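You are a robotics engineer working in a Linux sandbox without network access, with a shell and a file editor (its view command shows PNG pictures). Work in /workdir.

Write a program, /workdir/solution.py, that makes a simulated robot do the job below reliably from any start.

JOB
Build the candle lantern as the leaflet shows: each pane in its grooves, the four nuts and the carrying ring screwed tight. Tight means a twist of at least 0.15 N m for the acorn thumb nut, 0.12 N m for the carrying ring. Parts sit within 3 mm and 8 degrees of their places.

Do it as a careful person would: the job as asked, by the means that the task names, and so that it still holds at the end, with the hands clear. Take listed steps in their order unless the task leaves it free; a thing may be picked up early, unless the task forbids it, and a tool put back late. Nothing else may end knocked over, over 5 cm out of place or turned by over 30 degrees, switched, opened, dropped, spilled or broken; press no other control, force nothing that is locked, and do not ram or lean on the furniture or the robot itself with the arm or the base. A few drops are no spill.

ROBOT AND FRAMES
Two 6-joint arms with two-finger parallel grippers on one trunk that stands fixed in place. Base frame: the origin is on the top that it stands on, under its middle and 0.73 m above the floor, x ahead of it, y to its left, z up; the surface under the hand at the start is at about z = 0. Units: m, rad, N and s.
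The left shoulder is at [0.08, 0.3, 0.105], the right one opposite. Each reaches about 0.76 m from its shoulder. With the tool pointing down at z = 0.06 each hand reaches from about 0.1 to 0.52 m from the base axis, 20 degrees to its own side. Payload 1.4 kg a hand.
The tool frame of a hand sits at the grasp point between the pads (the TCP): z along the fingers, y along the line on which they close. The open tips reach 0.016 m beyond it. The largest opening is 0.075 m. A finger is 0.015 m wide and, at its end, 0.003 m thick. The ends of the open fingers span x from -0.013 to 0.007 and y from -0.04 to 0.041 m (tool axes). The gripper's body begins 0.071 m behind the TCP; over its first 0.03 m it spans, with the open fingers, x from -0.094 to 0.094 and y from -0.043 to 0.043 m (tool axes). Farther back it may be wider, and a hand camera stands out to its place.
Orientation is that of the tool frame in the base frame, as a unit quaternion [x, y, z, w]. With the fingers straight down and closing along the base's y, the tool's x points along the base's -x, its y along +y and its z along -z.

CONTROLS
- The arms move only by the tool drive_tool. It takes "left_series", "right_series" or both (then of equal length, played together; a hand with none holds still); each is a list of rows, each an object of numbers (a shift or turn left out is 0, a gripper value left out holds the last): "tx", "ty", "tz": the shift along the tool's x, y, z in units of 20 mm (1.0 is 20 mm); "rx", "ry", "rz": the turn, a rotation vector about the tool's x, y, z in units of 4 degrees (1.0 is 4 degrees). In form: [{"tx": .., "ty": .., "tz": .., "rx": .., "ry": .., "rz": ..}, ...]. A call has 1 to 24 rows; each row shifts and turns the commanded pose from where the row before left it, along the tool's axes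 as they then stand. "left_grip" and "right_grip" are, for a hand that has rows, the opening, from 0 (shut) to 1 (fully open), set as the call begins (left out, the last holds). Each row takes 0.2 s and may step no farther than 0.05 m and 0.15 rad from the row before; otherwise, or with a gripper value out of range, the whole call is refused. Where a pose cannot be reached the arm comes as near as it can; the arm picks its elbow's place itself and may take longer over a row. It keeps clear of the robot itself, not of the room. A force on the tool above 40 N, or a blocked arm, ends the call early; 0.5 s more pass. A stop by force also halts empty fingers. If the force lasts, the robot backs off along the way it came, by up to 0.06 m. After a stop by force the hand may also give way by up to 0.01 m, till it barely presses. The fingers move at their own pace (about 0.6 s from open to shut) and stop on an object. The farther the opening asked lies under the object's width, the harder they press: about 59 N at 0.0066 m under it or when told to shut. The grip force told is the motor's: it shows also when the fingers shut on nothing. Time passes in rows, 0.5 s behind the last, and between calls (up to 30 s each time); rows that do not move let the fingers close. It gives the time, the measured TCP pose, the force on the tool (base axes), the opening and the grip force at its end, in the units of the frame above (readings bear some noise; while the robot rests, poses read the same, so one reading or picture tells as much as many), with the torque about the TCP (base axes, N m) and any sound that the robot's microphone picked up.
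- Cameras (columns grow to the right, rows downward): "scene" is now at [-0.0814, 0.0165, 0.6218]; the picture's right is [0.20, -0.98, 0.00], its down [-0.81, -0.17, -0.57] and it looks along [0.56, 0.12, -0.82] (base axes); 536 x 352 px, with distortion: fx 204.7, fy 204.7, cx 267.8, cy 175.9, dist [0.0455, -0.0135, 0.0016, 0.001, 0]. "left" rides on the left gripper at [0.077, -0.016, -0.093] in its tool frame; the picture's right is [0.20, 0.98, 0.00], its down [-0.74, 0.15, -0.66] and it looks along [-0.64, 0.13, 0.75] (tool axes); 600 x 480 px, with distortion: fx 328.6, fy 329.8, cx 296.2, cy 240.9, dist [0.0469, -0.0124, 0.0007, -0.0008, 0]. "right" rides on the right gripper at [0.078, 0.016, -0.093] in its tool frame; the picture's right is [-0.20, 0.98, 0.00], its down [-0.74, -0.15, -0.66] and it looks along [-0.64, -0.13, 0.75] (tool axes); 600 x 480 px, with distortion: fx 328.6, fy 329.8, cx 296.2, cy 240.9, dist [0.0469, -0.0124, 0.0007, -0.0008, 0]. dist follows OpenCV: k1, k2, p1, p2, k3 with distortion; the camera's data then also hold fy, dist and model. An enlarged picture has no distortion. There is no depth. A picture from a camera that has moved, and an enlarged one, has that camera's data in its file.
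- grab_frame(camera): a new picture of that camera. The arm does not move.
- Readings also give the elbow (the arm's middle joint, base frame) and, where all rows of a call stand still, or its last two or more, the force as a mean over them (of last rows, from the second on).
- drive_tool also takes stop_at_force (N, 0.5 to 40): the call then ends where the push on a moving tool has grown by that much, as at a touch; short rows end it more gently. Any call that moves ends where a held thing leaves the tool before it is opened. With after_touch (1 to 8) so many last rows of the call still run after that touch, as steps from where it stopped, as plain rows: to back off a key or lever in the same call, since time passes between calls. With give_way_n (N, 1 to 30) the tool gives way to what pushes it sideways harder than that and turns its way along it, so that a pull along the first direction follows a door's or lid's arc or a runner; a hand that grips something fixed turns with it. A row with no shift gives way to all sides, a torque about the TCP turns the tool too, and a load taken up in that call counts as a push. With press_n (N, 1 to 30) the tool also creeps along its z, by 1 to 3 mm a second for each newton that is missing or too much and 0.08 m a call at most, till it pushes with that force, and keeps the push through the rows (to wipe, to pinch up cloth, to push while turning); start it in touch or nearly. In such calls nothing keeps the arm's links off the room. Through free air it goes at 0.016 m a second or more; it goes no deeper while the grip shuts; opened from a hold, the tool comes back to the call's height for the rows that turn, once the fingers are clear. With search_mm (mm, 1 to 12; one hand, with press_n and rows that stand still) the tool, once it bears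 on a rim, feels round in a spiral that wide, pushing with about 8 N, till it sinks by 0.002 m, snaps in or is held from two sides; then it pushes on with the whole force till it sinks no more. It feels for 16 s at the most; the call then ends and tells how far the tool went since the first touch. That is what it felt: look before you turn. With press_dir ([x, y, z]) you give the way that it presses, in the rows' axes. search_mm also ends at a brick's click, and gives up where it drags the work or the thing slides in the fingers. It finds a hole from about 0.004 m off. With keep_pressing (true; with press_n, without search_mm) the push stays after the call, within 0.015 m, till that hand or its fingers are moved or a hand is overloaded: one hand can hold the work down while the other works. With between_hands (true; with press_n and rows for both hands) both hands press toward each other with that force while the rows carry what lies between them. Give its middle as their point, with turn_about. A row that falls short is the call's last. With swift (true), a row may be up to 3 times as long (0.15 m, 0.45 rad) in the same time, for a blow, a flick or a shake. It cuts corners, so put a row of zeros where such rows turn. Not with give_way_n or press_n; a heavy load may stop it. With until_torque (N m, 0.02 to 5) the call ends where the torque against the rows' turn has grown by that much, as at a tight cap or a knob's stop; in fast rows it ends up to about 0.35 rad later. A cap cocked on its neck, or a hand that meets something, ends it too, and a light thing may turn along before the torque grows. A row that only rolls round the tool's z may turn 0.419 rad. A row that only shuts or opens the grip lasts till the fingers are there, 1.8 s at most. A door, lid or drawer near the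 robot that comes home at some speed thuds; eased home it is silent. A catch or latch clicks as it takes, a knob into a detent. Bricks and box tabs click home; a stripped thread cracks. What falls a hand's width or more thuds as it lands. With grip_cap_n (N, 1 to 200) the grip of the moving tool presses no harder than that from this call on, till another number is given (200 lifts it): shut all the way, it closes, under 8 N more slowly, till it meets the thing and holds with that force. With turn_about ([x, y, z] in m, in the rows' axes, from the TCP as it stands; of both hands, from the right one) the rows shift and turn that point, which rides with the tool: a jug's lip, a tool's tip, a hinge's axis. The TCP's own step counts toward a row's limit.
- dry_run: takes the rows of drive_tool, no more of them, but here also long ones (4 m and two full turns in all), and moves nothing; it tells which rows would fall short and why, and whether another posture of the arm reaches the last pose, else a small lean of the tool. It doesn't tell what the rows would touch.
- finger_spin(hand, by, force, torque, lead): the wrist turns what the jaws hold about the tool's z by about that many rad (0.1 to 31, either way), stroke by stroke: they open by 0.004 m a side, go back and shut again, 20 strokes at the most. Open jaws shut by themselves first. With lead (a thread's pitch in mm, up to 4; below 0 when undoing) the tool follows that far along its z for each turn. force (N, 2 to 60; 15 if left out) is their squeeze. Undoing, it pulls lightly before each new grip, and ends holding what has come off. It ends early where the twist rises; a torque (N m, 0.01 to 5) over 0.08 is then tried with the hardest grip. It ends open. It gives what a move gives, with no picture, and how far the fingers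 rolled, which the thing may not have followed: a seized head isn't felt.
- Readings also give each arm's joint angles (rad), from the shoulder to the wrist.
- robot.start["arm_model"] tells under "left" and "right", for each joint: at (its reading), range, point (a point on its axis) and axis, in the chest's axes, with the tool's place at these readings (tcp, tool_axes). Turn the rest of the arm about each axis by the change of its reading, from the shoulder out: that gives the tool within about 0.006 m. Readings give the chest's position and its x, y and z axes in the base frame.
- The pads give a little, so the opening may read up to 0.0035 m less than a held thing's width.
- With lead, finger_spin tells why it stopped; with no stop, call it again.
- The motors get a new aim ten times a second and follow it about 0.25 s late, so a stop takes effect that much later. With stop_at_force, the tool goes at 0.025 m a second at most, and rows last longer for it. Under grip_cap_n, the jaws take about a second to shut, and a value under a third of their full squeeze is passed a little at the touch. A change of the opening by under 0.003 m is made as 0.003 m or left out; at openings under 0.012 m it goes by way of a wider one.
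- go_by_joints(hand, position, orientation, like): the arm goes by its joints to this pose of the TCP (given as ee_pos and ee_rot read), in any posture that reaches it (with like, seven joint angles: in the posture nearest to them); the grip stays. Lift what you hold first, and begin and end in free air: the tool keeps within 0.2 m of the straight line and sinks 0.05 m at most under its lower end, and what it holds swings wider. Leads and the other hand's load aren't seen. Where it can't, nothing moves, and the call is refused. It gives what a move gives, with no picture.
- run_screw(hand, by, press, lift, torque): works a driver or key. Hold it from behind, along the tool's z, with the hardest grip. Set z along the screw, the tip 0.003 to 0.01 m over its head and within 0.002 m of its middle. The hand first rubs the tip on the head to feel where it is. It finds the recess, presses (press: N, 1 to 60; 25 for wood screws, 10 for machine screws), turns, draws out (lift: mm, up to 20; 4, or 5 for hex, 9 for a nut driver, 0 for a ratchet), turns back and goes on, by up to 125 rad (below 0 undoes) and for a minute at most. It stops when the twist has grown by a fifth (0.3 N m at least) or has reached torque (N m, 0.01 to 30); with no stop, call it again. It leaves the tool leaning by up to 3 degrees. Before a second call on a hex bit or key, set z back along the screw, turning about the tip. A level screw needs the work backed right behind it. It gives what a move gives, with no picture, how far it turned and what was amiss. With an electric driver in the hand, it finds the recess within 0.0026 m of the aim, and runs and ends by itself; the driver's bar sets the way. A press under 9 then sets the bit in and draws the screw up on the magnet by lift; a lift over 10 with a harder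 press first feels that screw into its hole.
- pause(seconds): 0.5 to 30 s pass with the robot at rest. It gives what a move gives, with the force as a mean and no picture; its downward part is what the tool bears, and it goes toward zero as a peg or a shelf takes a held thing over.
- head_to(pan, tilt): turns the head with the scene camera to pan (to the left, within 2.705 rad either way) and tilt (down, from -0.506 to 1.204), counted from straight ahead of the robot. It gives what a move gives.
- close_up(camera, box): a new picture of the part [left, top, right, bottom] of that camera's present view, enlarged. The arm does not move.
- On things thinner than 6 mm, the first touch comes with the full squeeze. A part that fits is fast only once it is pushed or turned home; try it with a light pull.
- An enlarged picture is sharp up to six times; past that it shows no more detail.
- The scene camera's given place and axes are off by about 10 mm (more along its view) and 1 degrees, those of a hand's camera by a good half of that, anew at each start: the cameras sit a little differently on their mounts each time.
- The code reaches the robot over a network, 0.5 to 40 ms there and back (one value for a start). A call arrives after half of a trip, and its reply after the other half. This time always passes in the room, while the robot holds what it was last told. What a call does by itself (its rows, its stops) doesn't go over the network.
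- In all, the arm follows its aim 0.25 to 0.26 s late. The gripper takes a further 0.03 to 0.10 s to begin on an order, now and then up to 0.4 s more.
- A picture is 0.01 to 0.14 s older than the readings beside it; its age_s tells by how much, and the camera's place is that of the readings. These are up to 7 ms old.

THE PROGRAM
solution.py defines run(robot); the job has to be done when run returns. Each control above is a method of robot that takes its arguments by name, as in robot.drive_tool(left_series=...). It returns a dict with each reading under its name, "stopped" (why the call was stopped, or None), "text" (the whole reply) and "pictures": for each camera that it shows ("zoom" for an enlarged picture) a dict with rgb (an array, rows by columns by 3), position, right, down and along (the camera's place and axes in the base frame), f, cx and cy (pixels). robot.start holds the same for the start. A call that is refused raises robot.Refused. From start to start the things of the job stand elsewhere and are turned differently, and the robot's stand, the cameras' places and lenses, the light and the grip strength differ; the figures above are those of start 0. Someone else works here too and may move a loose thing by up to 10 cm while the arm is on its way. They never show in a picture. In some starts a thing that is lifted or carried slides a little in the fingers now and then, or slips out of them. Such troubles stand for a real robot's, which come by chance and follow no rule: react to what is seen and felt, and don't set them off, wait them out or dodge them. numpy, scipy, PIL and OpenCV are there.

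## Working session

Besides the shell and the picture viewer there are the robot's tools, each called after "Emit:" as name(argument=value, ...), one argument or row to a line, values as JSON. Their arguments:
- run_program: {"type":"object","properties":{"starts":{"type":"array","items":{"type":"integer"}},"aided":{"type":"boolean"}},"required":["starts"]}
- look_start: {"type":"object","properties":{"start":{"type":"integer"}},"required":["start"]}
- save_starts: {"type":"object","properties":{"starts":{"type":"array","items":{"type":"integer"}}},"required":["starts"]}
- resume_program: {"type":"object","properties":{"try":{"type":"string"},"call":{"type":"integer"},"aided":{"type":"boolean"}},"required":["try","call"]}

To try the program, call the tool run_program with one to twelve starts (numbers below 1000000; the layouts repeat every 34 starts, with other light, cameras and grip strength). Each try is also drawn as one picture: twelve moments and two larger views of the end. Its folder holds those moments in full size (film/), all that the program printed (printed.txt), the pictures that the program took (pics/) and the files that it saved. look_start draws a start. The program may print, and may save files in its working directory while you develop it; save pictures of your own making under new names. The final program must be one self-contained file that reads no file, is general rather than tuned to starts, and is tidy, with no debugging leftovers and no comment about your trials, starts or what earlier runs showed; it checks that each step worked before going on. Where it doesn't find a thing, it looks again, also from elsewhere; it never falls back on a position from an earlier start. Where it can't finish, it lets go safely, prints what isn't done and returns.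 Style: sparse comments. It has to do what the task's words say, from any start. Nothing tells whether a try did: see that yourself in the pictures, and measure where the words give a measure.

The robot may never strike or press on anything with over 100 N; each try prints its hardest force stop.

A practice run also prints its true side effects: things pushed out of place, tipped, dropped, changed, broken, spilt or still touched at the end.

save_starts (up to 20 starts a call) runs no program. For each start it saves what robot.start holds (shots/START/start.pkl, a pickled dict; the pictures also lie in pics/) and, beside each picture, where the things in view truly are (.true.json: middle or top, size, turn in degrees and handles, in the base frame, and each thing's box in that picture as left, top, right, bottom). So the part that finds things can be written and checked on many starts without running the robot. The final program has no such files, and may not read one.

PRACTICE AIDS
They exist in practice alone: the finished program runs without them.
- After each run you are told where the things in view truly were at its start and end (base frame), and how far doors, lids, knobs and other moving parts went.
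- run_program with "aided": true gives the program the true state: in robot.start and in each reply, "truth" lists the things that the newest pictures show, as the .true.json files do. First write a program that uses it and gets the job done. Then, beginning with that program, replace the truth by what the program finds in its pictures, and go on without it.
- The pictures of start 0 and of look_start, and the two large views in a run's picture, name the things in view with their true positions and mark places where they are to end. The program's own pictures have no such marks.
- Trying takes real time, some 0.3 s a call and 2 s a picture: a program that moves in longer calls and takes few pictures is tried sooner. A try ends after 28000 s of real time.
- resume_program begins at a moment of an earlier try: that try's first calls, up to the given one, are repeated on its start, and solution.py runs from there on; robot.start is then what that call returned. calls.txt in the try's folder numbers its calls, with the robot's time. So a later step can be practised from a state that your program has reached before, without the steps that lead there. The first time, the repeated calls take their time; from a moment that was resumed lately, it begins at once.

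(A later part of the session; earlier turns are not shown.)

Emit:
run_program(
  starts=[27,28,61,62,14,16,17,18,19,22,23,26],
)

```text
start 27: the program ran to its end; ended at 335 s after 190 calls; force stops 0; side effects: none; picture: runs/050_start27/film.png
truly, at the start (base frame, m): lantern base middle [0.083, 0.12, 0.079], turned -64.0 degrees; candle socket middle [0.676, 0.304, 0.018], turned 45.0 degrees; wax candle middle [0.36, -0.087, 0.032], turned 164.0 degrees; grooved corner post middle [0.462, 0.294, 0.01], turned -121.0 degrees; amber pane middle [0.176, 0.026, 0.067], turned -146.0 degrees; grooved corner post middle [0.6, 0.215, 0.01], turned -134.0 degrees; amber pane middle [0.202, -0.013, 0.067], turned -146.0 degrees; grooved corner post middle [0.537, 0.358, 0.01], turned -108.0 degrees; amber pane middle [0.223, -0.044, 0.067], turned -146.0 degrees; grooved corner post middle [0.656, 0.465, 0.01], turned -162.0 degrees; amber pane middle [0.246, -0.078, 0.067], turned -146.0 degrees; lantern roof middle [0.519, 0.079, 0.037], turned 38.0 degrees; acorn thumb nut middle [0.309, -0.14, 0.015], turned 124.0 degrees; acorn thumb nut middle [0.282, 0.063, 0.015], turned 61.0 degrees; acorn thumb nut middle [0.531, 0.225, 0.015], turned 41.0 degrees; acorn thumb nut middle [0.29, 0.243, 0.015], turned 128.0 degrees
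truly, at the end (base frame, m): lantern base middle [0.083, 0.12, 0.079], turned -64.0 degrees; wax candle middle [0.36, -0.087, 0.032], turned 164.0 degrees; grooved corner post middle [0.462, 0.294, 0.01], turned -121.0 degrees; amber pane middle [0.176, 0.026, 0.067], turned -146.0 degrees; grooved corner post middle [0.299, 0.412, 0.01], turned -131.0 degrees; amber pane middle [0.202, -0.013, 0.067], turned -146.0 degrees; grooved corner post middle [0.537, 0.358, 0.01], turned -108.0 degrees; amber pane middle [0.223, -0.044, 0.067], turned -146.0 degrees; grooved corner post middle [0.553, 0.432, 0.01], turned -161.0 degrees; amber pane middle [0.246, -0.078, 0.067], turned -146.0 degrees; lantern roof middle [0.519, 0.079, 0.037], turned 38.0 degrees; acorn thumb nut middle [0.309, -0.14, 0.015], turned 124.0 degrees; acorn thumb nut middle [0.282, 0.063, 0.015], turned 65.0 degrees; acorn thumb nut middle [0.531, 0.225, 0.015], turned 41.0 degrees; acorn thumb nut middle [0.346, 0.037, 0.015], turned 6.0 degrees; carrying ring middle [0.437, 0.218, 0.029], turned -163.0 degrees
TROUBLE the post is out of reach 84
TROUBLE the post is out of reach 102
TROUBLE the post is out of reach 122
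TROUBLE the socket slipped out of the fingers 172
TROUBLE the nut slipped out of the fingers 190
st):
  File "solution.py", line 2912, in run
    try: f(Spy(robot))
  File "solution.py", line 2945, in run
    b.persist(b.place_base, 0.5)
  File "solution.py", line 2783, in persist
    log("TROUBLE", trouble, trouble=trouble)
  File "solution.py", line 2867, in log
    if BAD[0] < 0: say(*a); raise SystemError('too many')
SystemError: too many

start 28: the program ran to its end; ended at 200 s after 112 calls; force stops 0; side effects: ln pane0 is still touched; picture: runs/050_start28/film.png
truly, at the start (base frame, m): lantern base middle [0.298, 0.003, 0.079], turned -91.0 degrees; candle socket middle [0.224, 0.145, 0.018], turned -57.0 degrees; wax candle middle [0.468, 0.131, 0.032], turned 38.0 degrees; grooved corner post middle [0.272, 0.232, 0.01], turned -67.0 degrees; amber pane middle [0.19, -0.304, 0.024], turned -92.0 degrees; grooved corner post middle [0.338, 0.316, 0.01], turned -85.0 degrees; amber pane middle [0.269, -0.299, 0.067], turned -83.0 degrees; grooved corner post middle [0.389, 0.359, 0.01], turned -93.0 degrees; amber pane middle [0.32, -0.294, 0.067], turned -83.0 degrees; grooved corner post middle [0.261, 0.44, 0.01], turned -117.0 degrees; amber pane middle [0.354, -0.287, 0.067], turned -83.0 degrees; lantern roof middle [0.511, -0.1, 0.037], turned -73.0 degrees; acorn thumb nut middle [0.288, -0.148, 0.015], turned -179.0 degrees; acorn thumb nut middle [0.124, -0.021, 0.015], turned 150.0 degrees; acorn thumb nut middle [0.397, -0.006, 0.015], turned -38.0 degrees; acorn thumb nut middle [0.398, 0.125, 0.015], turned 34.0 degrees
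truly, at the end (base frame, m): lantern base middle [0.298, 0.003, 0.079], turned -91.0 degrees; candle socket middle [0.224, 0.145, 0.018], turned -57.0 degrees; wax candle middle [0.468, 0.131, 0.032], turned 38.0 degrees; grooved corner post middle [0.272, 0.232, 0.01], turned -67.0 degrees; amber pane middle [0.245, 0.006, 0.23], turned -90.0 degrees; grooved corner post middle [0.338, 0.316, 0.01], turned -85.0 degrees; amber pane middle [0.269, -0.299, 0.067], turned -83.0 degrees; grooved corner post middle [0.389, 0.359, 0.01], turned -93.0 degrees; amber pane middle [0.32, -0.294, 0.067], turned -83.0 degrees; grooved corner post middle [0.261, 0.44, 0.01], turned -117.0 degrees; amber pane middle [0.354, -0.287, 0.067], turned -83.0 degrees; lantern roof middle [0.511, -0.1, 0.037], turned -73.0 degrees; acorn thumb nut middle [0.288, -0.148, 0.015], turned -179.0 degrees; acorn thumb nut middle [0.124, -0.021, 0.015], turned 150.0 degrees; acorn thumb nut middle [0.398, 0.125, 0.015], turned 34.0 degrees; carrying ring middle [0.136, 0.044, 0.029], turned 14.0 degrees
TROUBLE the right arm finds no free way 81
TROUBLE the right arm finds no free way 84
FINISHED 112

start 61: the program ran to its end; ended at 403 s after 225 calls; force stops 0; side effects: none; picture: runs/050_start61/film.png
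truly, at the start (base frame, m): lantern base middle [0.083, 0.12, 0.079], turned -64.0 degrees; candle socket middle [0.676, 0.304, 0.018], turned 45.0 degrees; wax candle middle [0.36, -0.087, 0.032], turned 164.0 degrees; grooved corner post middle [0.462, 0.294, 0.01], turned -121.0 degrees; amber pane middle [0.176, 0.026, 0.067], turned -146.0 degrees; grooved corner post middle [0.6, 0.215, 0.01], turned -134.0 degrees; amber pane middle [0.202, -0.013, 0.067], turned -146.0 degrees; grooved corner post middle [0.537, 0.358, 0.01], turned -108.0 degrees; amber pane middle [0.223, -0.044, 0.067], turned -146.0 degrees; grooved corner post middle [0.656, 0.465, 0.01], turned -162.0 degrees; amber pane middle [0.246, -0.078, 0.067], turned -146.0 degrees; lantern roof middle [0.519, 0.079, 0.037], turned 38.0 degrees; acorn thumb nut middle [0.309, -0.14, 0.015], turned 124.0 degrees; acorn thumb nut middle [0.282, 0.063, 0.015], turned 61.0 degrees; acorn thumb nut middle [0.531, 0.225, 0.015], turned 41.0 degrees; acorn thumb nut middle [0.29, 0.243, 0.015], turned 128.0 degrees
truly, at the end (base frame, m): lantern base middle [0.292, 0.113, 0.079], turned -34.0 degrees; candle socket middle [0.75, 0.246, 0.018], turned 38.0 degrees; wax candle middle [0.36, -0.087, 0.032], turned 164.0 degrees; grooved corner post middle [0.462, 0.294, 0.01], turned -121.0 degrees; amber pane middle [0.176, 0.026, 0.067], turned -146.0 degrees; grooved corner post middle [0.6, 0.215, 0.01], turned -134.0 degrees; amber pane middle [0.202, -0.013, 0.067], turned -146.0 degrees; grooved corner post middle [0.537, 0.358, 0.01], turned -108.0 degrees; amber pane middle [0.223, -0.044, 0.067], turned -146.0 degrees; grooved corner post middle [0.55, 0.429, 0.01], turned -159.0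 degrees; amber pane middle [0.246, -0.078, 0.067], turned -146.0 degrees; lantern roof middle [0.519, 0.079, 0.037], turned 38.0 degrees; acorn thumb nut middle [0.309, -0.14, 0.015], turned 124.0 degrees; acorn thumb nut middle [0.324, 0.023, 0.015], turned 67.0 degrees; acorn thumb nut middle [0.531, 0.225, 0.015], turned 41.0 degrees; acorn thumb nut middle [0.265, -0.187, 0.015], turned 109.0 degrees
TROUBLE the post is out of reach 84
TROUBLE the post is out of reach 103
TROUBLE the post is out of reach 124
TROUBLE the socket is not where it was 150
FINISHED 225

start 62: the program ran to its end; ended at 154 s after 86 calls; force stops 0; side effects: ln pane0 is still touched; picture: runs/050_start62/film.png
truly, at the start (base frame, m): lantern base middle [0.298, 0.003, 0.079], turned -91.0 degrees; candle socket middle [0.224, 0.145, 0.018], turned -57.0 degrees; wax candle middle [0.468, 0.131, 0.032], turned 38.0 degrees; grooved corner post middle [0.272, 0.232, 0.01], turned -67.0 degrees; amber pane middle [0.19, -0.304, 0.024], turned -92.0 degrees; grooved corner post middle [0.338, 0.316, 0.01], turned -85.0 degrees; amber pane middle [0.269, -0.299, 0.067], turned -83.0 degrees; grooved corner post middle [0.389, 0.359, 0.01], turned -93.0 degrees; amber pane middle [0.32, -0.294, 0.067], turned -83.0 degrees; grooved corner post middle [0.261, 0.44, 0.01], turned -117.0 degrees; amber pane middle [0.354, -0.287, 0.067], turned -83.0 degrees; lantern roof middle [0.511, -0.1, 0.037], turned -73.0 degrees; acorn thumb nut middle [0.288, -0.148, 0.015], turned -179.0 degrees; acorn thumb nut middle [0.124, -0.021, 0.015], turned 150.0 degrees; acorn thumb nut middle [0.397, -0.006, 0.015], turned -38.0 degrees; acorn thumb nut middle [0.398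, 0.125, 0.015], turned 34.0 degrees
truly, at the end (base frame, m): lantern base middle [0.298, 0.003, 0.079], turned -91.0 degrees; candle socket middle [0.224, 0.145, 0.018], turned -57.0 degrees; wax candle middle [0.468, 0.131, 0.032], turned 38.0 degrees; grooved corner post middle [0.272, 0.232, 0.01], turned -67.0 degrees; amber pane middle [0.288, -0.042, 0.229], turned -176.0 degrees; grooved corner post middle [0.338, 0.316, 0.01], turned -85.0 degrees; amber pane middle [0.269, -0.299, 0.067], turned -83.0 degrees; grooved corner post middle [0.389, 0.359, 0.01], turned -93.0 degrees; amber pane middle [0.32, -0.294, 0.067], turned -83.0 degrees; grooved corner post middle [0.261, 0.44, 0.01], turned -117.0 degrees; amber pane middle [0.354, -0.287, 0.067], turned -83.0 degrees; lantern roof middle [0.511, -0.1, 0.037], turned -73.0 degrees; acorn thumb nut middle [0.288, -0.148, 0.015], turned -179.0 degrees; acorn thumb nut middle [0.124, -0.021, 0.015], turned 150.0 degrees; acorn thumb nut middle [0.397, -0.006, 0.015], turned -38.0 degrees; acorn thumb nut middle [0.398, 0.125, 0.015], turned 34.0 degrees
FINISHED 86

start 14: the program ran to its end; ended at 230 s after 136 calls; force stops 0; side effects: ln pane1 is still touched; picture: runs/050_start14/film.png
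truly, at the start (base frame, m): lantern base middle [0.157, 0.059, 0.079], turned 175.0 degrees; candle socket middle [0.397, 0.154, 0.018], turned -73.0 degrees; wax candle middle [0.096, 0.173, 0.032], turned 48.0 degrees; grooved corner post middle [0.227, 0.157, 0.01], turned -89.0 degrees; amber pane middle [0.227, -0.388, 0.067], turned -77.0 degrees; grooved corner post middle [0.302, 0.268, 0.01], turned -92.0 degrees; amber pane middle [0.273, -0.378, 0.067], turned -77.0 degrees; grooved corner post middle [0.294, 0.316, 0.01], turned -88.0 degrees; amber pane middle [0.309, -0.37, 0.067], turned -77.0 degrees; grooved corner post middle [0.17, 0.398, 0.01], turned -126.0 degrees; amber pane middle [0.35, -0.361, 0.067], turned -77.0 degrees; lantern roof middle [0.326, -0.007, 0.037], turned 94.0 degrees; acorn thumb nut middle [0.444, -0.022, 0.015], turned -113.0 degrees; acorn thumb nut middle [0.219, -0.045, 0.015], turned -49.0 degrees; acorn thumb nut middle [0.346, -0.224, 0.015], turned 134.0 degrees; acorn thumb nut middle [0.134, -0.192, 0.015], turned -136.0 degrees
truly, at the end (base frame, m): lantern base middle [0.204, 0.043, 0.079], turned 160.0 degrees; candle socket middle [0.397, 0.154, 0.018], turned -73.0 degrees; wax candle middle [0.096, 0.173, 0.032], turned 48.0 degrees; grooved corner post middle [0.227, 0.157, 0.01], turned -89.0 degrees; amber pane middle [0.227, -0.388, 0.067], turned -77.0 degrees; grooved corner post middle [0.302, 0.268, 0.01], turned -92.0 degrees; amber pane middle [0.153, 0.058, 0.233], turned 70.0 degrees; grooved corner post middle [0.294, 0.316, 0.01], turned -88.0 degrees; amber pane middle [0.309, -0.37, 0.067], turned -77.0 degrees; grooved corner post middle [0.17, 0.398, 0.01], turned -126.0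 degrees; amber pane middle [0.35, -0.361, 0.067], turned -77.0 degrees; lantern roof middle [0.48, -0.212, 0.037], turned 102.0 degrees; acorn thumb nut middle [0.444, -0.022, 0.015], turned -113.0 degrees; acorn thumb nut middle [0.329, -0.06, 0.015], turned -96.0 degrees; acorn thumb nut middle [0.346, -0.224, 0.015], turned 134.0 degrees; acorn thumb nut middle [0.134, -0.192, 0.015], turned -136.0 degrees
FINISHED 136

start 16: the program ran to its end; ended at 208 s after 116 calls; force stops 0; side effects: ln pane1 is still touched; picture: runs/050_start16/film.png
truly, at the start (base frame, m): lantern base middle [0.173, -0.044, 0.079], turned 14.0 degrees; candle socket middle [-0.002, 0.136, 0.018], turned -110.0 degrees; wax candle middle [0.424, 0.226, 0.032], turned -146.0 degrees; grooved corner post middle [0.178, 0.19, 0.01], turned -65.0 degrees; amber pane middle [0.312, -0.159, 0.067], turned -76.0 degrees; grooved corner post middle [0.186, 0.312, 0.01], turned -81.0 degrees; amber pane middle [0.358, -0.147, 0.067], turned -76.0 degrees; grooved corner post middle [0.247, 0.359, 0.01], turned -90.0 degrees; amber pane middle [0.394, -0.139, 0.067], turned -76.0 degrees; grooved corner post middle [0.312, 0.411, 0.01], turned -83.0 degrees; amber pane middle [0.435, -0.129, 0.067], turned -76.0 degrees; lantern roof middle [0.373, 0.092, 0.037], turned 79.0 degrees; acorn thumb nut middle [0.037, -0.112, 0.015], turned 71.0 degrees; acorn thumb nut middle [0.063, -0.056, 0.015], turned -85.0 degrees; acorn thumb nut middle [-0.035, -0.17, 0.015], turned 107.0 degrees; acorn thumb nut middle [0.087, 0.073, 0.015], turned -120.0 degrees
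truly, at the end (base frame, m): lantern base middle [0.192, -0.043, 0.079], turned 27.0 degrees; candle socket middle [-0.002, 0.136, 0.018], turned -110.0 degrees; wax candle middle [0.424, 0.226, 0.032], turned -146.0 degrees; grooved corner post middle [0.178, 0.19, 0.01], turned -65.0 degrees; amber pane middle [0.312, -0.159, 0.067], turned -76.0 degrees; grooved corner post middle [0.186, 0.312, 0.01], turned -81.0 degrees; amber pane middle [0.239, -0.015, 0.231], turned -63.0 degrees; grooved corner post middle [0.247, 0.359, 0.01], turned -90.0 degrees; amber pane middle [0.394, -0.139, 0.067], turned -76.0 degrees; grooved corner post middle [0.312, 0.411, 0.01], turned -83.0 degrees; amber pane middle [0.435, -0.129, 0.067], turned -76.0 degrees; lantern roof middle [0.373, 0.092, 0.037], turned 79.0 degrees; acorn thumb nut middle [0.274, 0.164, 0.015], turned -88.0 degrees; acorn thumb nut middle [0.063, -0.056, 0.015], turned -85.0 degrees; acorn thumb nut middle [-0.035, -0.17, 0.015], turned 107.0 degrees; acorn thumb nut middle [0.087, 0.073, 0.015], turned -120.0 degrees
FINISHED 116

start 17: the program ran to its end; ended at 212 s after 116 calls; force stops 0; side effects: ln pane1 is still touched; picture: runs/050_start17/film.png
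truly, at the start (base frame, m): lantern base middle [0.144, -0.077, 0.079], turned -86.0 degrees; candle socket middle [0.14, -0.212, 0.018], turned -85.0 degrees; wax candle middle [0.336, -0.361, 0.032], turned -150.0 degrees; grooved corner post middle [0.305, 0.053, 0.01], turned -88.0 degrees; amber pane middle [0.385, -0.481, 0.067], turned -95.0 degrees; grooved corner post middle [0.466, 0.051, 0.01], turned -86.0 degrees; amber pane middle [0.432, -0.486, 0.067], turned -95.0 degrees; grooved corner post middle [0.424, 0.13, 0.01], turned -95.0 degrees; amber pane middle [0.468, -0.489, 0.067], turned -95.0 degrees; grooved corner post middle [0.285, 0.251, 0.01], turned -87.0 degrees; amber pane middle [0.51, -0.493, 0.067], turned -95.0 degrees; lantern roof middle [0.349, -0.145, 0.037], turned -90.0 degrees; acorn thumb nut middle [0.276, -0.347, 0.015], turned 70.0 degrees; acorn thumb nut middle [0.152, -0.565, 0.015], turned 59.0 degrees; acorn thumb nut middle [0.445, -0.052, 0.015], turned 171.0 degrees; acorn thumb nut middle [0.552, -0.319, 0.015], turned -179.0 degrees
truly, at the end (base frame, m): lantern base middle [0.202, -0.045, 0.079], turned -39.0 degrees; candle socket middle [0.14, -0.212, 0.018], turned -85.0 degrees; wax candle middle [0.336, -0.361, 0.032], turned -150.0 degrees; grooved corner post middle [0.312, 0.363, 0.01], turned -155.0 degrees; amber pane middle [0.385, -0.481, 0.067], turned -95.0 degrees; grooved corner post middle [0.466, 0.051, 0.01], turned -86.0 degrees; amber pane middle [0.161, -0.015, 0.231], turned 51.0 degrees; grooved corner post middle [0.424, 0.13, 0.01], turned -95.0 degrees; amber pane middle [0.468, -0.489, 0.067], turned -95.0 degrees; grooved corner post middle [0.285, 0.251, 0.01], turned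 -87.0 degrees; lantern roof middle [0.349, -0.145, 0.037], turned -90.0 degrees; acorn thumb nut middle [0.276, -0.347, 0.015], turned 70.0 degrees; acorn thumb nut middle [0.152, -0.565, 0.015], turned 59.0 degrees; acorn thumb nut middle [0.445, -0.052, 0.015], turned 171.0 degrees; carrying ring middle [0.28, -0.263, 0.029], turned 36.0 degrees
FINISHED 116

start 18: the program ran to its end; ended at 194 s after 118 calls; force stops 0; side effects: ln pane1 is still touched; picture: runs/050_start18/film.png
truly, at the start (base frame, m): lantern base middle [0.286, 0.096, 0.079], turned 151.0 degrees; candle socket middle [0.127, 0.105, 0.018], turned -180.0 degrees; wax candle middle [0.434, 0.428, 0.032], turned 37.0 degrees; grooved corner post middle [0.463, 0.245, 0.01], turned -93.0 degrees; amber pane middle [0.331, -0.262, 0.067], turned -96.0 degrees; grooved corner post middle [0.276, 0.255, 0.01], turned -76.0 degrees; amber pane middle [0.378, -0.266, 0.067], turned -96.0 degrees; grooved corner post middle [0.474, 0.309, 0.01], turned -113.0 degrees; amber pane middle [0.414, -0.27, 0.067], turned -96.0 degrees; grooved corner post middle [0.286, 0.396, 0.01], turned -108.0 degrees; amber pane middle [0.456, -0.274, 0.067], turned -96.0 degrees; lantern roof middle [0.474, 0.126, 0.037], turned 81.0 degrees; acorn thumb nut middle [0.198, -0.055, 0.015], turned 76.0 degrees; acorn thumb nut middle [0.475, -0.069, 0.015], turned -117.0 degrees; acorn thumb nut middle [0.352, -0.051, 0.015], turned 109.0 degrees; acorn thumb nut middle [0.252, -0.13, 0.015], turned -101.0 degrees
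truly, at the end (base frame, m): lantern base middle [0.286, 0.096, 0.079], turned 151.0 degrees; candle socket middle [0.127, 0.105, 0.018], turned -180.0 degrees; wax candle middle [0.434, 0.428, 0.032], turned 37.0 degrees; grooved corner post middle [0.463, 0.245, 0.01], turned -93.0 degrees; amber pane middle [0.331, -0.262, 0.067], turned -96.0 degrees; grooved corner post middle [0.276, 0.255, 0.01], turned -76.0 degrees; amber pane middle [0.239, 0.12, 0.234], turned -119.0 degrees; grooved corner post middle [0.474, 0.309, 0.01], turned -113.0 degrees; amber pane middle [0.414, -0.27, 0.067], turned -96.0 degrees; grooved corner post middle [0.286, 0.396, 0.01], turned -108.0 degrees; amber pane middle [0.456, -0.274, 0.067], turned -96.0 degrees; lantern roof middle [0.489, 0.062, 0.037], turned 83.0 degrees; acorn thumb nut middle [0.198, -0.055, 0.015], turned 76.0 degrees; acorn thumb nut middle [0.475, -0.069, 0.015], turned -117.0 degrees; acorn thumb nut middle [0.352, -0.051, 0.015], turned 109.0 degrees; acorn thumb nut middle [0.252, -0.13, 0.015], turned -101.0 degrees
TROUBLE the left camera does not find the base and the roof in their places 37
FINISHED 118

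start 19: the program ran to its end; ended at 142 s after 79 calls; force stops 0; side effects: ln pane1 is still touched; picture: runs/050_start19/film.png
truly, at the start (base frame, m): lantern base middle [0.291, -0.089, 0.079], turned 80.0 degrees; candle socket middle [0.499, 0.185, 0.018], turned 179.0 degrees; wax candle middle [0.356, 0.181, 0.032], turned 73.0 degrees; grooved corner post middle [0.253, 0.105, 0.01], turned -85.0 degrees; grooved corner post middle [0.233, 0.194, 0.01], turned -70.0 degrees; amber pane middle [0.295, -0.426, 0.067], turned -75.0 degrees; grooved corner post middle [0.339, 0.266, 0.01], turned -84.0 degrees; amber pane middle [0.33, -0.416, 0.067], turned -75.0 degrees; grooved corner post middle [0.263, 0.345, 0.01], turned -76.0 degrees; amber pane middle [0.371, -0.405, 0.067], turned -75.0 degrees; lantern roof middle [0.468, -0.12, 0.037], turned -101.0 degrees; acorn thumb nut middle [0.246, -0.232, 0.015], turned -4.0 degrees; acorn thumb nut middle [0.444, -0.259, 0.015], turned -135.0 degrees; acorn thumb nut middle [0.186, -0.318, 0.015], turned -20.0 degrees; acorn thumb nut middle [0.333, -0.23, 0.015], turned -124.0 degrees; carrying ring middle [0.123, -0.014, 0.029], turned 100.0 degrees
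truly, at the end (base frame, m): lantern base middle [0.291, -0.089, 0.079], turned 80.0 degrees; candle socket middle [0.499, 0.185, 0.018], turned 179.0 degrees; wax candle middle [0.356, 0.181, 0.032], turned 73.0 degrees; grooved corner post middle [0.253, 0.105, 0.01], turned -85.0 degrees; amber pane middle [0.249, -0.438, 0.067], turned -75.0 degrees; grooved corner post middle [0.233, 0.194, 0.01], turned -70.0 degrees; amber pane middle [0.237, -0.084, 0.232], turned 79.0 degrees; grooved corner post middle [0.339, 0.266, 0.01], turned -84.0 degrees; amber pane middle [0.33, -0.416, 0.067], turned -75.0 degrees; grooved corner post middle [0.263, 0.345, 0.01], turned -76.0 degrees; amber pane middle [0.371, -0.405, 0.067], turned -75.0 degrees; lantern roof middle [0.468, -0.12, 0.037], turned -101.0 degrees; acorn thumb nut middle [0.246, -0.232, 0.015], turned -4.0 degrees; acorn thumb nut middle [0.444, -0.259, 0.015], turned -135.0 degrees; acorn thumb nut middle [0.186, -0.318, 0.015], turned -20.0 degrees; acorn thumb nut middle [0.333, -0.23, 0.015], turned -124.0 degrees
FINISHED 79

start 22: the program ran to its end; ended at 205 s after 118 calls; force stops 0; side effects: ln pane1 is still touched; picture: runs/050_start22/film.png
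truly, at the start (base frame, m): lantern base middle [0.312, -0.138, 0.079], turned -91.0 degrees; candle socket middle [0.108, 0.053, 0.018], turned -112.0 degrees; wax candle middle [0.091, -0.146, 0.032], turned 18.0 degrees; grooved corner post middle [0.295, 0.064, 0.01], turned -90.0 degrees; amber pane middle [0.177, -0.496, 0.067], turned -57.0 degrees; grooved corner post middle [0.221, 0.127, 0.01], turned -91.0 degrees; amber pane middle [0.217, -0.471, 0.067], turned -57.0 degrees; grooved corner post middle [0.478, 0.115, 0.01], turned -58.0 degrees; amber pane middle [0.248, -0.451, 0.067], turned -57.0 degrees; grooved corner post middle [0.44, 0.245, 0.01], turned -65.0 degrees; lantern roof middle [0.477, -0.027, 0.037], turned -9.0 degrees; acorn thumb nut middle [0.275, -0.017, 0.015], turned 4.0 degrees; acorn thumb nut middle [0.381, -0.243, 0.015], turned 116.0 degrees; acorn thumb nut middle [0.195, -0.281, 0.015], turned -150.0 degrees; acorn thumb nut middle [0.485, -0.215, 0.015], turned -74.0 degrees; carrying ring middle [0.288, -0.251, 0.029], turned 56.0 degrees
truly, at the end (base frame, m): lantern base middle [0.319, -0.123, 0.079], turned -78.0 degrees; candle socket middle [0.108, 0.053, 0.018], turned -112.0 degrees; wax candle middle [0.091, -0.146, 0.032], turned 18.0 degrees; grooved corner post middle [0.295, 0.064, 0.01], turned -90.0 degrees; amber pane middle [0.177, -0.496, 0.067], turned -57.0 degrees; grooved corner post middle [0.221, 0.127, 0.01], turned -91.0 degrees; amber pane middle [0.328, -0.174, 0.23], turned 11.0 degrees; grooved corner post middle [0.478, 0.115, 0.01], turned -58.0 degrees; amber pane middle [0.248, -0.451, 0.067], turned -57.0 degrees; grooved corner post middle [0.44, 0.245, 0.01], turned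 -65.0 degrees; amber pane middle [0.282, -0.43, 0.067], turned -57.0 degrees; lantern roof middle [0.477, -0.027, 0.037], turned -9.0 degrees; acorn thumb nut middle [0.353, 0.143, 0.015], turned 65.0 degrees; acorn thumb nut middle [0.381, -0.243, 0.015], turned 116.0 degrees; acorn thumb nut middle [0.195, -0.281, 0.015], turned -150.0 degrees; acorn thumb nut middle [0.485, -0.215, 0.015], turned -74.0 degrees
FINISHED 118

start 23: the program ran to its end; ended at 142 s after 79 calls; force stops 0; side effects: ln pane1 is still touched; picture: runs/050_start23/film.png
truly, at the start (base frame, m): lantern base middle [0.306, -0.071, 0.079], turned -86.0 degrees; candle socket middle [0.527, 0.102, 0.018], turned -113.0 degrees; wax candle middle [0.273, -0.261, 0.032], turned -115.0 degrees; grooved corner post middle [0.297, 0.082, 0.01], turned -105.0 degrees; grooved corner post middle [0.376, 0.181, 0.01], turned -55.0 degrees; amber pane middle [0.363, -0.404, 0.067], turned -66.0 degrees; grooved corner post middle [0.211, 0.174, 0.01], turned -56.0 degrees; amber pane middle [0.397, -0.389, 0.067], turned -66.0 degrees; grooved corner post middle [0.337, 0.303, 0.01], turned -63.0 degrees; amber pane middle [0.435, -0.372, 0.067], turned -66.0 degrees; lantern roof middle [0.463, -0.065, 0.037], turned -94.0 degrees; acorn thumb nut middle [0.177, 0.012, 0.015], turned 157.0 degrees; acorn thumb nut middle [0.247, -0.195, 0.015], turned -145.0 degrees; acorn thumb nut middle [0.154, -0.25, 0.015], turned -17.0 degrees; acorn thumb nut middle [0.194, -0.117, 0.015], turned -31.0 degrees; carrying ring middle [0.394, -0.208, 0.029], turned -14.0 degrees
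truly, at the end (base frame, m): lantern base middle [0.306, -0.071, 0.079], turned -86.0 degrees; candle socket middle [0.527, 0.102, 0.018], turned -113.0 degrees; wax candle middle [0.273, -0.261, 0.032], turned -115.0 degrees; grooved corner post middle [0.297, 0.082, 0.01], turned -105.0 degrees; amber pane middle [0.32, -0.423, 0.067], turned -66.0 degrees; grooved corner post middle [0.376, 0.181, 0.01], turned -55.0 degrees; amber pane middle [0.307, -0.124, 0.23], turned 4.0 degrees; grooved corner post middle [0.211, 0.174, 0.01], turned -56.0 degrees; amber pane middle [0.397, -0.389, 0.067], turned -66.0 degrees; grooved corner post middle [0.337, 0.303, 0.01], turned -63.0 degrees; amber pane middle [0.435, -0.372, 0.067], turned -66.0 degrees; lantern roof middle [0.463, -0.065, 0.037], turned -94.0 degrees; acorn thumb nut middle [0.177, 0.012, 0.015], turned 157.0 degrees; acorn thumb nut middle [0.247, -0.195, 0.015], turned -145.0 degrees; acorn thumb nut middle [0.154, -0.25, 0.015], turned -17.0 degrees; acorn thumb nut middle [0.194, -0.117, 0.015], turned -31.0 degrees
FINISHED 79

start 26: the program ran to its end; ended at 154 s after 81 calls; force stops 0; side effects: ln pane1 is still touched; picture: runs/050_start26/film.png
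truly, at the start (base frame, m): lantern base middle [0.256, -0.053, 0.079], turned 165.0 degrees; candle socket middle [0.15, 0.096, 0.018], turned -52.0 degrees; wax candle middle [0.19, 0.376, 0.032], turned -61.0 degrees; grooved corner post middle [0.361, 0.119, 0.01], turned -76.0 degrees; amber pane middle [0.263, -0.419, 0.067], turned -77.0 degrees; grooved corner post middle [0.472, 0.195, 0.01], turned -109.0 degrees; amber pane middle [0.309, -0.409, 0.067], turned -77.0 degrees; grooved corner post middle [0.24, 0.221, 0.01], turned -80.0 degrees; amber pane middle [0.345, -0.401, 0.067], turned -77.0 degrees; grooved corner post middle [0.229, 0.304, 0.01], turned -89.0 degrees; amber pane middle [0.386, -0.392, 0.067], turned -77.0 degrees; lantern roof middle [0.455, -0.024, 0.037], turned -126.0 degrees; acorn thumb nut middle [0.39, -0.225, 0.015], turned 5.0 degrees; acorn thumb nut middle [0.393, -0.164, 0.015], turned -133.0 degrees; acorn thumb nut middle [0.477, -0.309, 0.015], turned 163.0 degrees; acorn thumb nut middle [0.443, -0.17, 0.015], turned -64.0 degrees
truly, at the end (base frame, m): lantern base middle [0.256, -0.053, 0.079], turned 165.0 degrees; candle socket middle [0.15, 0.096, 0.018], turned -52.0 degrees; wax candle middle [0.19, 0.376, 0.032], turned -61.0 degrees; grooved corner post middle [0.361, 0.119, 0.01], turned -76.0 degrees; amber pane middle [0.263, -0.419, 0.067], turned -77.0 degrees; grooved corner post middle [0.472, 0.195, 0.01], turned -109.0 degrees; amber pane middle [0.212, -0.043, 0.207], turned 75.0 degrees; grooved corner post middle [0.24, 0.221, 0.01], turned -80.0 degrees; amber pane middle [0.352, -0.399, 0.067], turned -77.0 degrees; grooved corner post middle [0.229, 0.304, 0.01], turned -89.0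 degrees; amber pane middle [0.386, -0.392, 0.067], turned -77.0 degrees; lantern roof middle [0.455, -0.024, 0.037], turned -126.0 degrees; acorn thumb nut middle [0.39, -0.225, 0.015], turned 5.0 degrees; acorn thumb nut middle [0.393, -0.164, 0.015], turned -133.0 degrees; acorn thumb nut middle [0.477, -0.309, 0.015], turned 163.0 degrees; acorn thumb nut middle [0.443, -0.17, 0.015], turned -64.0 degrees
FINISHED 81
```

```bash
cd /workdir; for s in 28 62; do echo == $s; sed -n '/calibrated/,$p' runs/050_start$s/log.txt | cut -c1-230; done
```

```text
== 28
[131 c68 262s cpu29] calibrated [1.8  0.82 6.49 1.92 2.19 2.68 1.92 2.17 3.47 1.37 2.26 2.21 2.67 4.43 1.98 3.12 2.12 1.35 1.95 1.5  1.54 1.47] [0.29 0.  ] -0.428 [('pane', array([ 0.27, -0.3 ,  0.07])), ('pane', array([ 0.32, -0.
[132 c68 262s cpu30] site 1 [0.29 0.  ] -0.428
[133 c68 263s cpu30] done place_base so0 ca0 po0 pa0 ro0 nu0 ri0
[134 c68 263s cpu30] done place_rack so0 ca0 po0 pa0 ro0 nu0 ri0
[135 c68 263s cpu30] chosen [ 0.19 -0.31  0.02] True
[136 c68 263s cpu30] plan pane 0.388 right [0.0, 0.37, 1.26, 1.28]
[137 c70 280s cpu31] locate pane 0.939 [-1.35 -2.33 -0.65 -2.64  0.47 -1.37] [-0.21  1.7   0.44 -0.16  0.09 -0.16]
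[139 c72 284s cpu31] locate pane 0.944 [ 0.08  0.04 -0.27  0.05  0.2   0.17] [ 0.18  0.01 -0.05 -0.    0.01  0.01]
[141 c74 287s cpu31] near grip [-0.07 -1.65 -1.13  0.21 -0.35 -0.23]
[144 c76 288s cpu31] at grip [ 1.3  -1.96  0.04  0.55  0.59  0.15]
[145 c77 291s cpu31] gripped pane 14.9 6.9 39.992 [-0.1 -0.4  2.7]
[146 c78 298s cpu31] drawn 5.7 8.0 [ 1.  -0.5 -0.4] 12
[147 c81 303s cpu31] regain pane [[0.95 0.42 0.95 0.13 0.95 0.16 0.14 0.18 0.19 0.95]
 [0.9  0.77 0.9  0.4  0.92 0.61 0.33 0.48 0.65 0.9 ]] [ 0.9   0.3  -1.07  1.41 -7.1   0.06]
[148 c81 305s cpu33] TROUBLE the right arm finds no free way
[149 c84 315s cpu33] regain pane [[0.93 0.93 0.93 0.13 0.14 0.09 0.14 0.16 0.09 0.93]
 [0.9  0.9  0.9  0.54 0.37 0.44 0.7  0.61 0.65 0.9 ]] [ 0.98  0.22 -1.17  0.65 -6.73  0.23]
[150 c84 316s cpu35] TROUBLE the right arm finds no free way
[151 c86 323s cpu35] regain pane [[0.93 0.62 0.93 0.13 0.31 0.09 0.13 0.15 0.09 0.93]
 [0.9  0.88 0.9  0.5  0.68 0.29 0.69 0.65 0.62 0.9 ]] [ 0.86  0.22 -1.11  0.61 -6.71  0.22]
[152 c95 350s cpu37] base False 0.905 [ 0.01  0.05 -0.    0.02  0.   -0.01]
[153 c95 352s cpu39] rack seen 0.781 [ 0.29 -0.3 ] [0.69 0.88 0.66 0.81]
[154 c95 352s cpu39] rack seen 0.65 [ 0.33 -0.29] [0.4  0.77 0.66 0.78]
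[155 c95 353s cpu39] rack seen 0.784 [ 0.29 -0.3 ] [0.69 0.88 0.68 0.81]
[156 c95 353s cpu39] rack seen 0.188 [ 0.3  -0.27] [0.11 0.31 0.08 0.26]
[157 c95 353s cpu39] rack seen 0.477 [ 0.33 -0.29] [0.38 0.66 0.73 0.1 ]
[158 c95 353s cpu39] rack seen 0.532 [ 0.25 -0.3 ] [0.31 0.23 0.88 0.68]
[184 c95 356s cpu42] survey {'roof': 1, 'pane': 3, 'post': 4, 'socket': 1, 'candle': 1, 'ring': 1, 'nut': 4}
[185 c95 356s cpu42] chosen [ 0.36 -0.36  0.25] False
[186 c95 356s cpu43] plan pane 0.0 left [0.0, 1.0, 1.25, 1.28]
[187 c95 356s cpu43] passes 1.0
[188 c100 393s cpu43] locate pane 0.868 [ 2.81 -0.17  1.33  0.48 -1.93  0.55] [-4.91  0.94 -1.94  0.38  0.59 -1.07]
[190 c102 398s cpu43] locate pane 0.905 [ 0.05 -0.02 -0.19  0.02 -0.33 -0.02] [ 0.23  0.46 -0.   -0.02  0.03  0.01]
[192 c104 402s cpu43] near grip [-0.09  0.25 -1.06 -0.18 -0.1   0.18]
[194 c104 402s cpu43] at grip [-0.09  0.25 -1.06 -0.18 -0.1   0.18]
[195 c105 404s cpu43] gripped pane 2.4 49.7 0.0 [-3.4  2.8  0.4]
[196 c112 429s cpu43] regain pane [[0.96 0.96 0.94 0.14 0.16 0.22 0.16 0.21 0.17 0.96]
 [0.93 0.73 0.76 0.43 0.38 0.37 0.25 0.49 0.29 0.93]] [-0.07 -0.28  0.76 -0.07  0.3  -0.22]
[197 c112 429s cpu43] done hard_pane so0 ca0 po0 pa0 ro0 nu0 ri0
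== 62
[130 c68 267s cpu27] calibrated [2.16 1.32 1.05 2.71 1.88 0.82 3.02 1.76 5.41 1.26 2.41 3.81 3.13 2.08 2.46 1.86 2.56 0.93 2.57 2.57 1.46 1.57] [0.29 0.01] -0.596 [('pane', array([ 0.27, -0.3 ,  0.07])), ('pane', array([ 0.32, -0.
[131 c68 267s cpu28] site 1 [0.29 0.01] -0.596
[132 c68 267s cpu28] done place_base so0 ca0 po0 pa0 ro0 nu0 ri0
[133 c68 267s cpu28] done place_rack so0 ca0 po0 pa0 ro0 nu0 ri0
[134 c68 267s cpu28] chosen [ 0.19 -0.3   0.03] True
[135 c68 268s cpu28] plan pane 0.373 right [0.0, 0.35, 1.25, 1.27]
[136 c70 283s cpu28] locate pane 0.944 [-1.75 -0.86 -2.06 -2.34  1.27 -1.36] [ 0.43  1.62 -0.7  -0.1   0.08 -0.15]
[138 c72 287s cpu28] locate pane 0.949 [ 0.88  0.42 -0.08  0.27 -0.12 -0.39] [ 0.33 -0.5   0.18  0.03  0.03  0.02]
[140 c74 289s cpu28] near grip [-0.19 -1.56 -2.4   0.21 -0.01 -0.09]
[143 c76 291s cpu28] at grip [ 1.9  -2.52 -0.03  0.41  0.51  0.34]
[144 c77 293s cpu28] gripped pane 15.8 9.6 39.992 [-2.1  0.7  2.1]
[145 c78 300s cpu28] drawn 7.0 7.6 [ 0.2 -3.3 -0.4] 12
[146 c81 306s cpu29] regain pane [[0.17 0.26 0.46 0.1  0.37 0.05 0.02 0.09 0.1  0.17]
 [0.42 0.35 0.85 0.33 0.74 0.41 0.43 0.49 0.67 0.42]] [ 4.74  2.58  6.54 -1.97 -8.2   6.79]
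[147 c86 337s cpu30] regain pane [[0.86 0.88 0.87 0.8  0.71 0.55 0.66 0.16 0.55 0.86]
 [0.36 0.81 0.51 0.29 0.36 0.39 0.5  0.25 0.58 0.36]] [ 0.24 -0.11 -0.69 -0.08 -3.4   0.31]
[148 c86 337s cpu30] done hard_pane so0 ca0 po0 pa0 ro0 nu0 ri0
```

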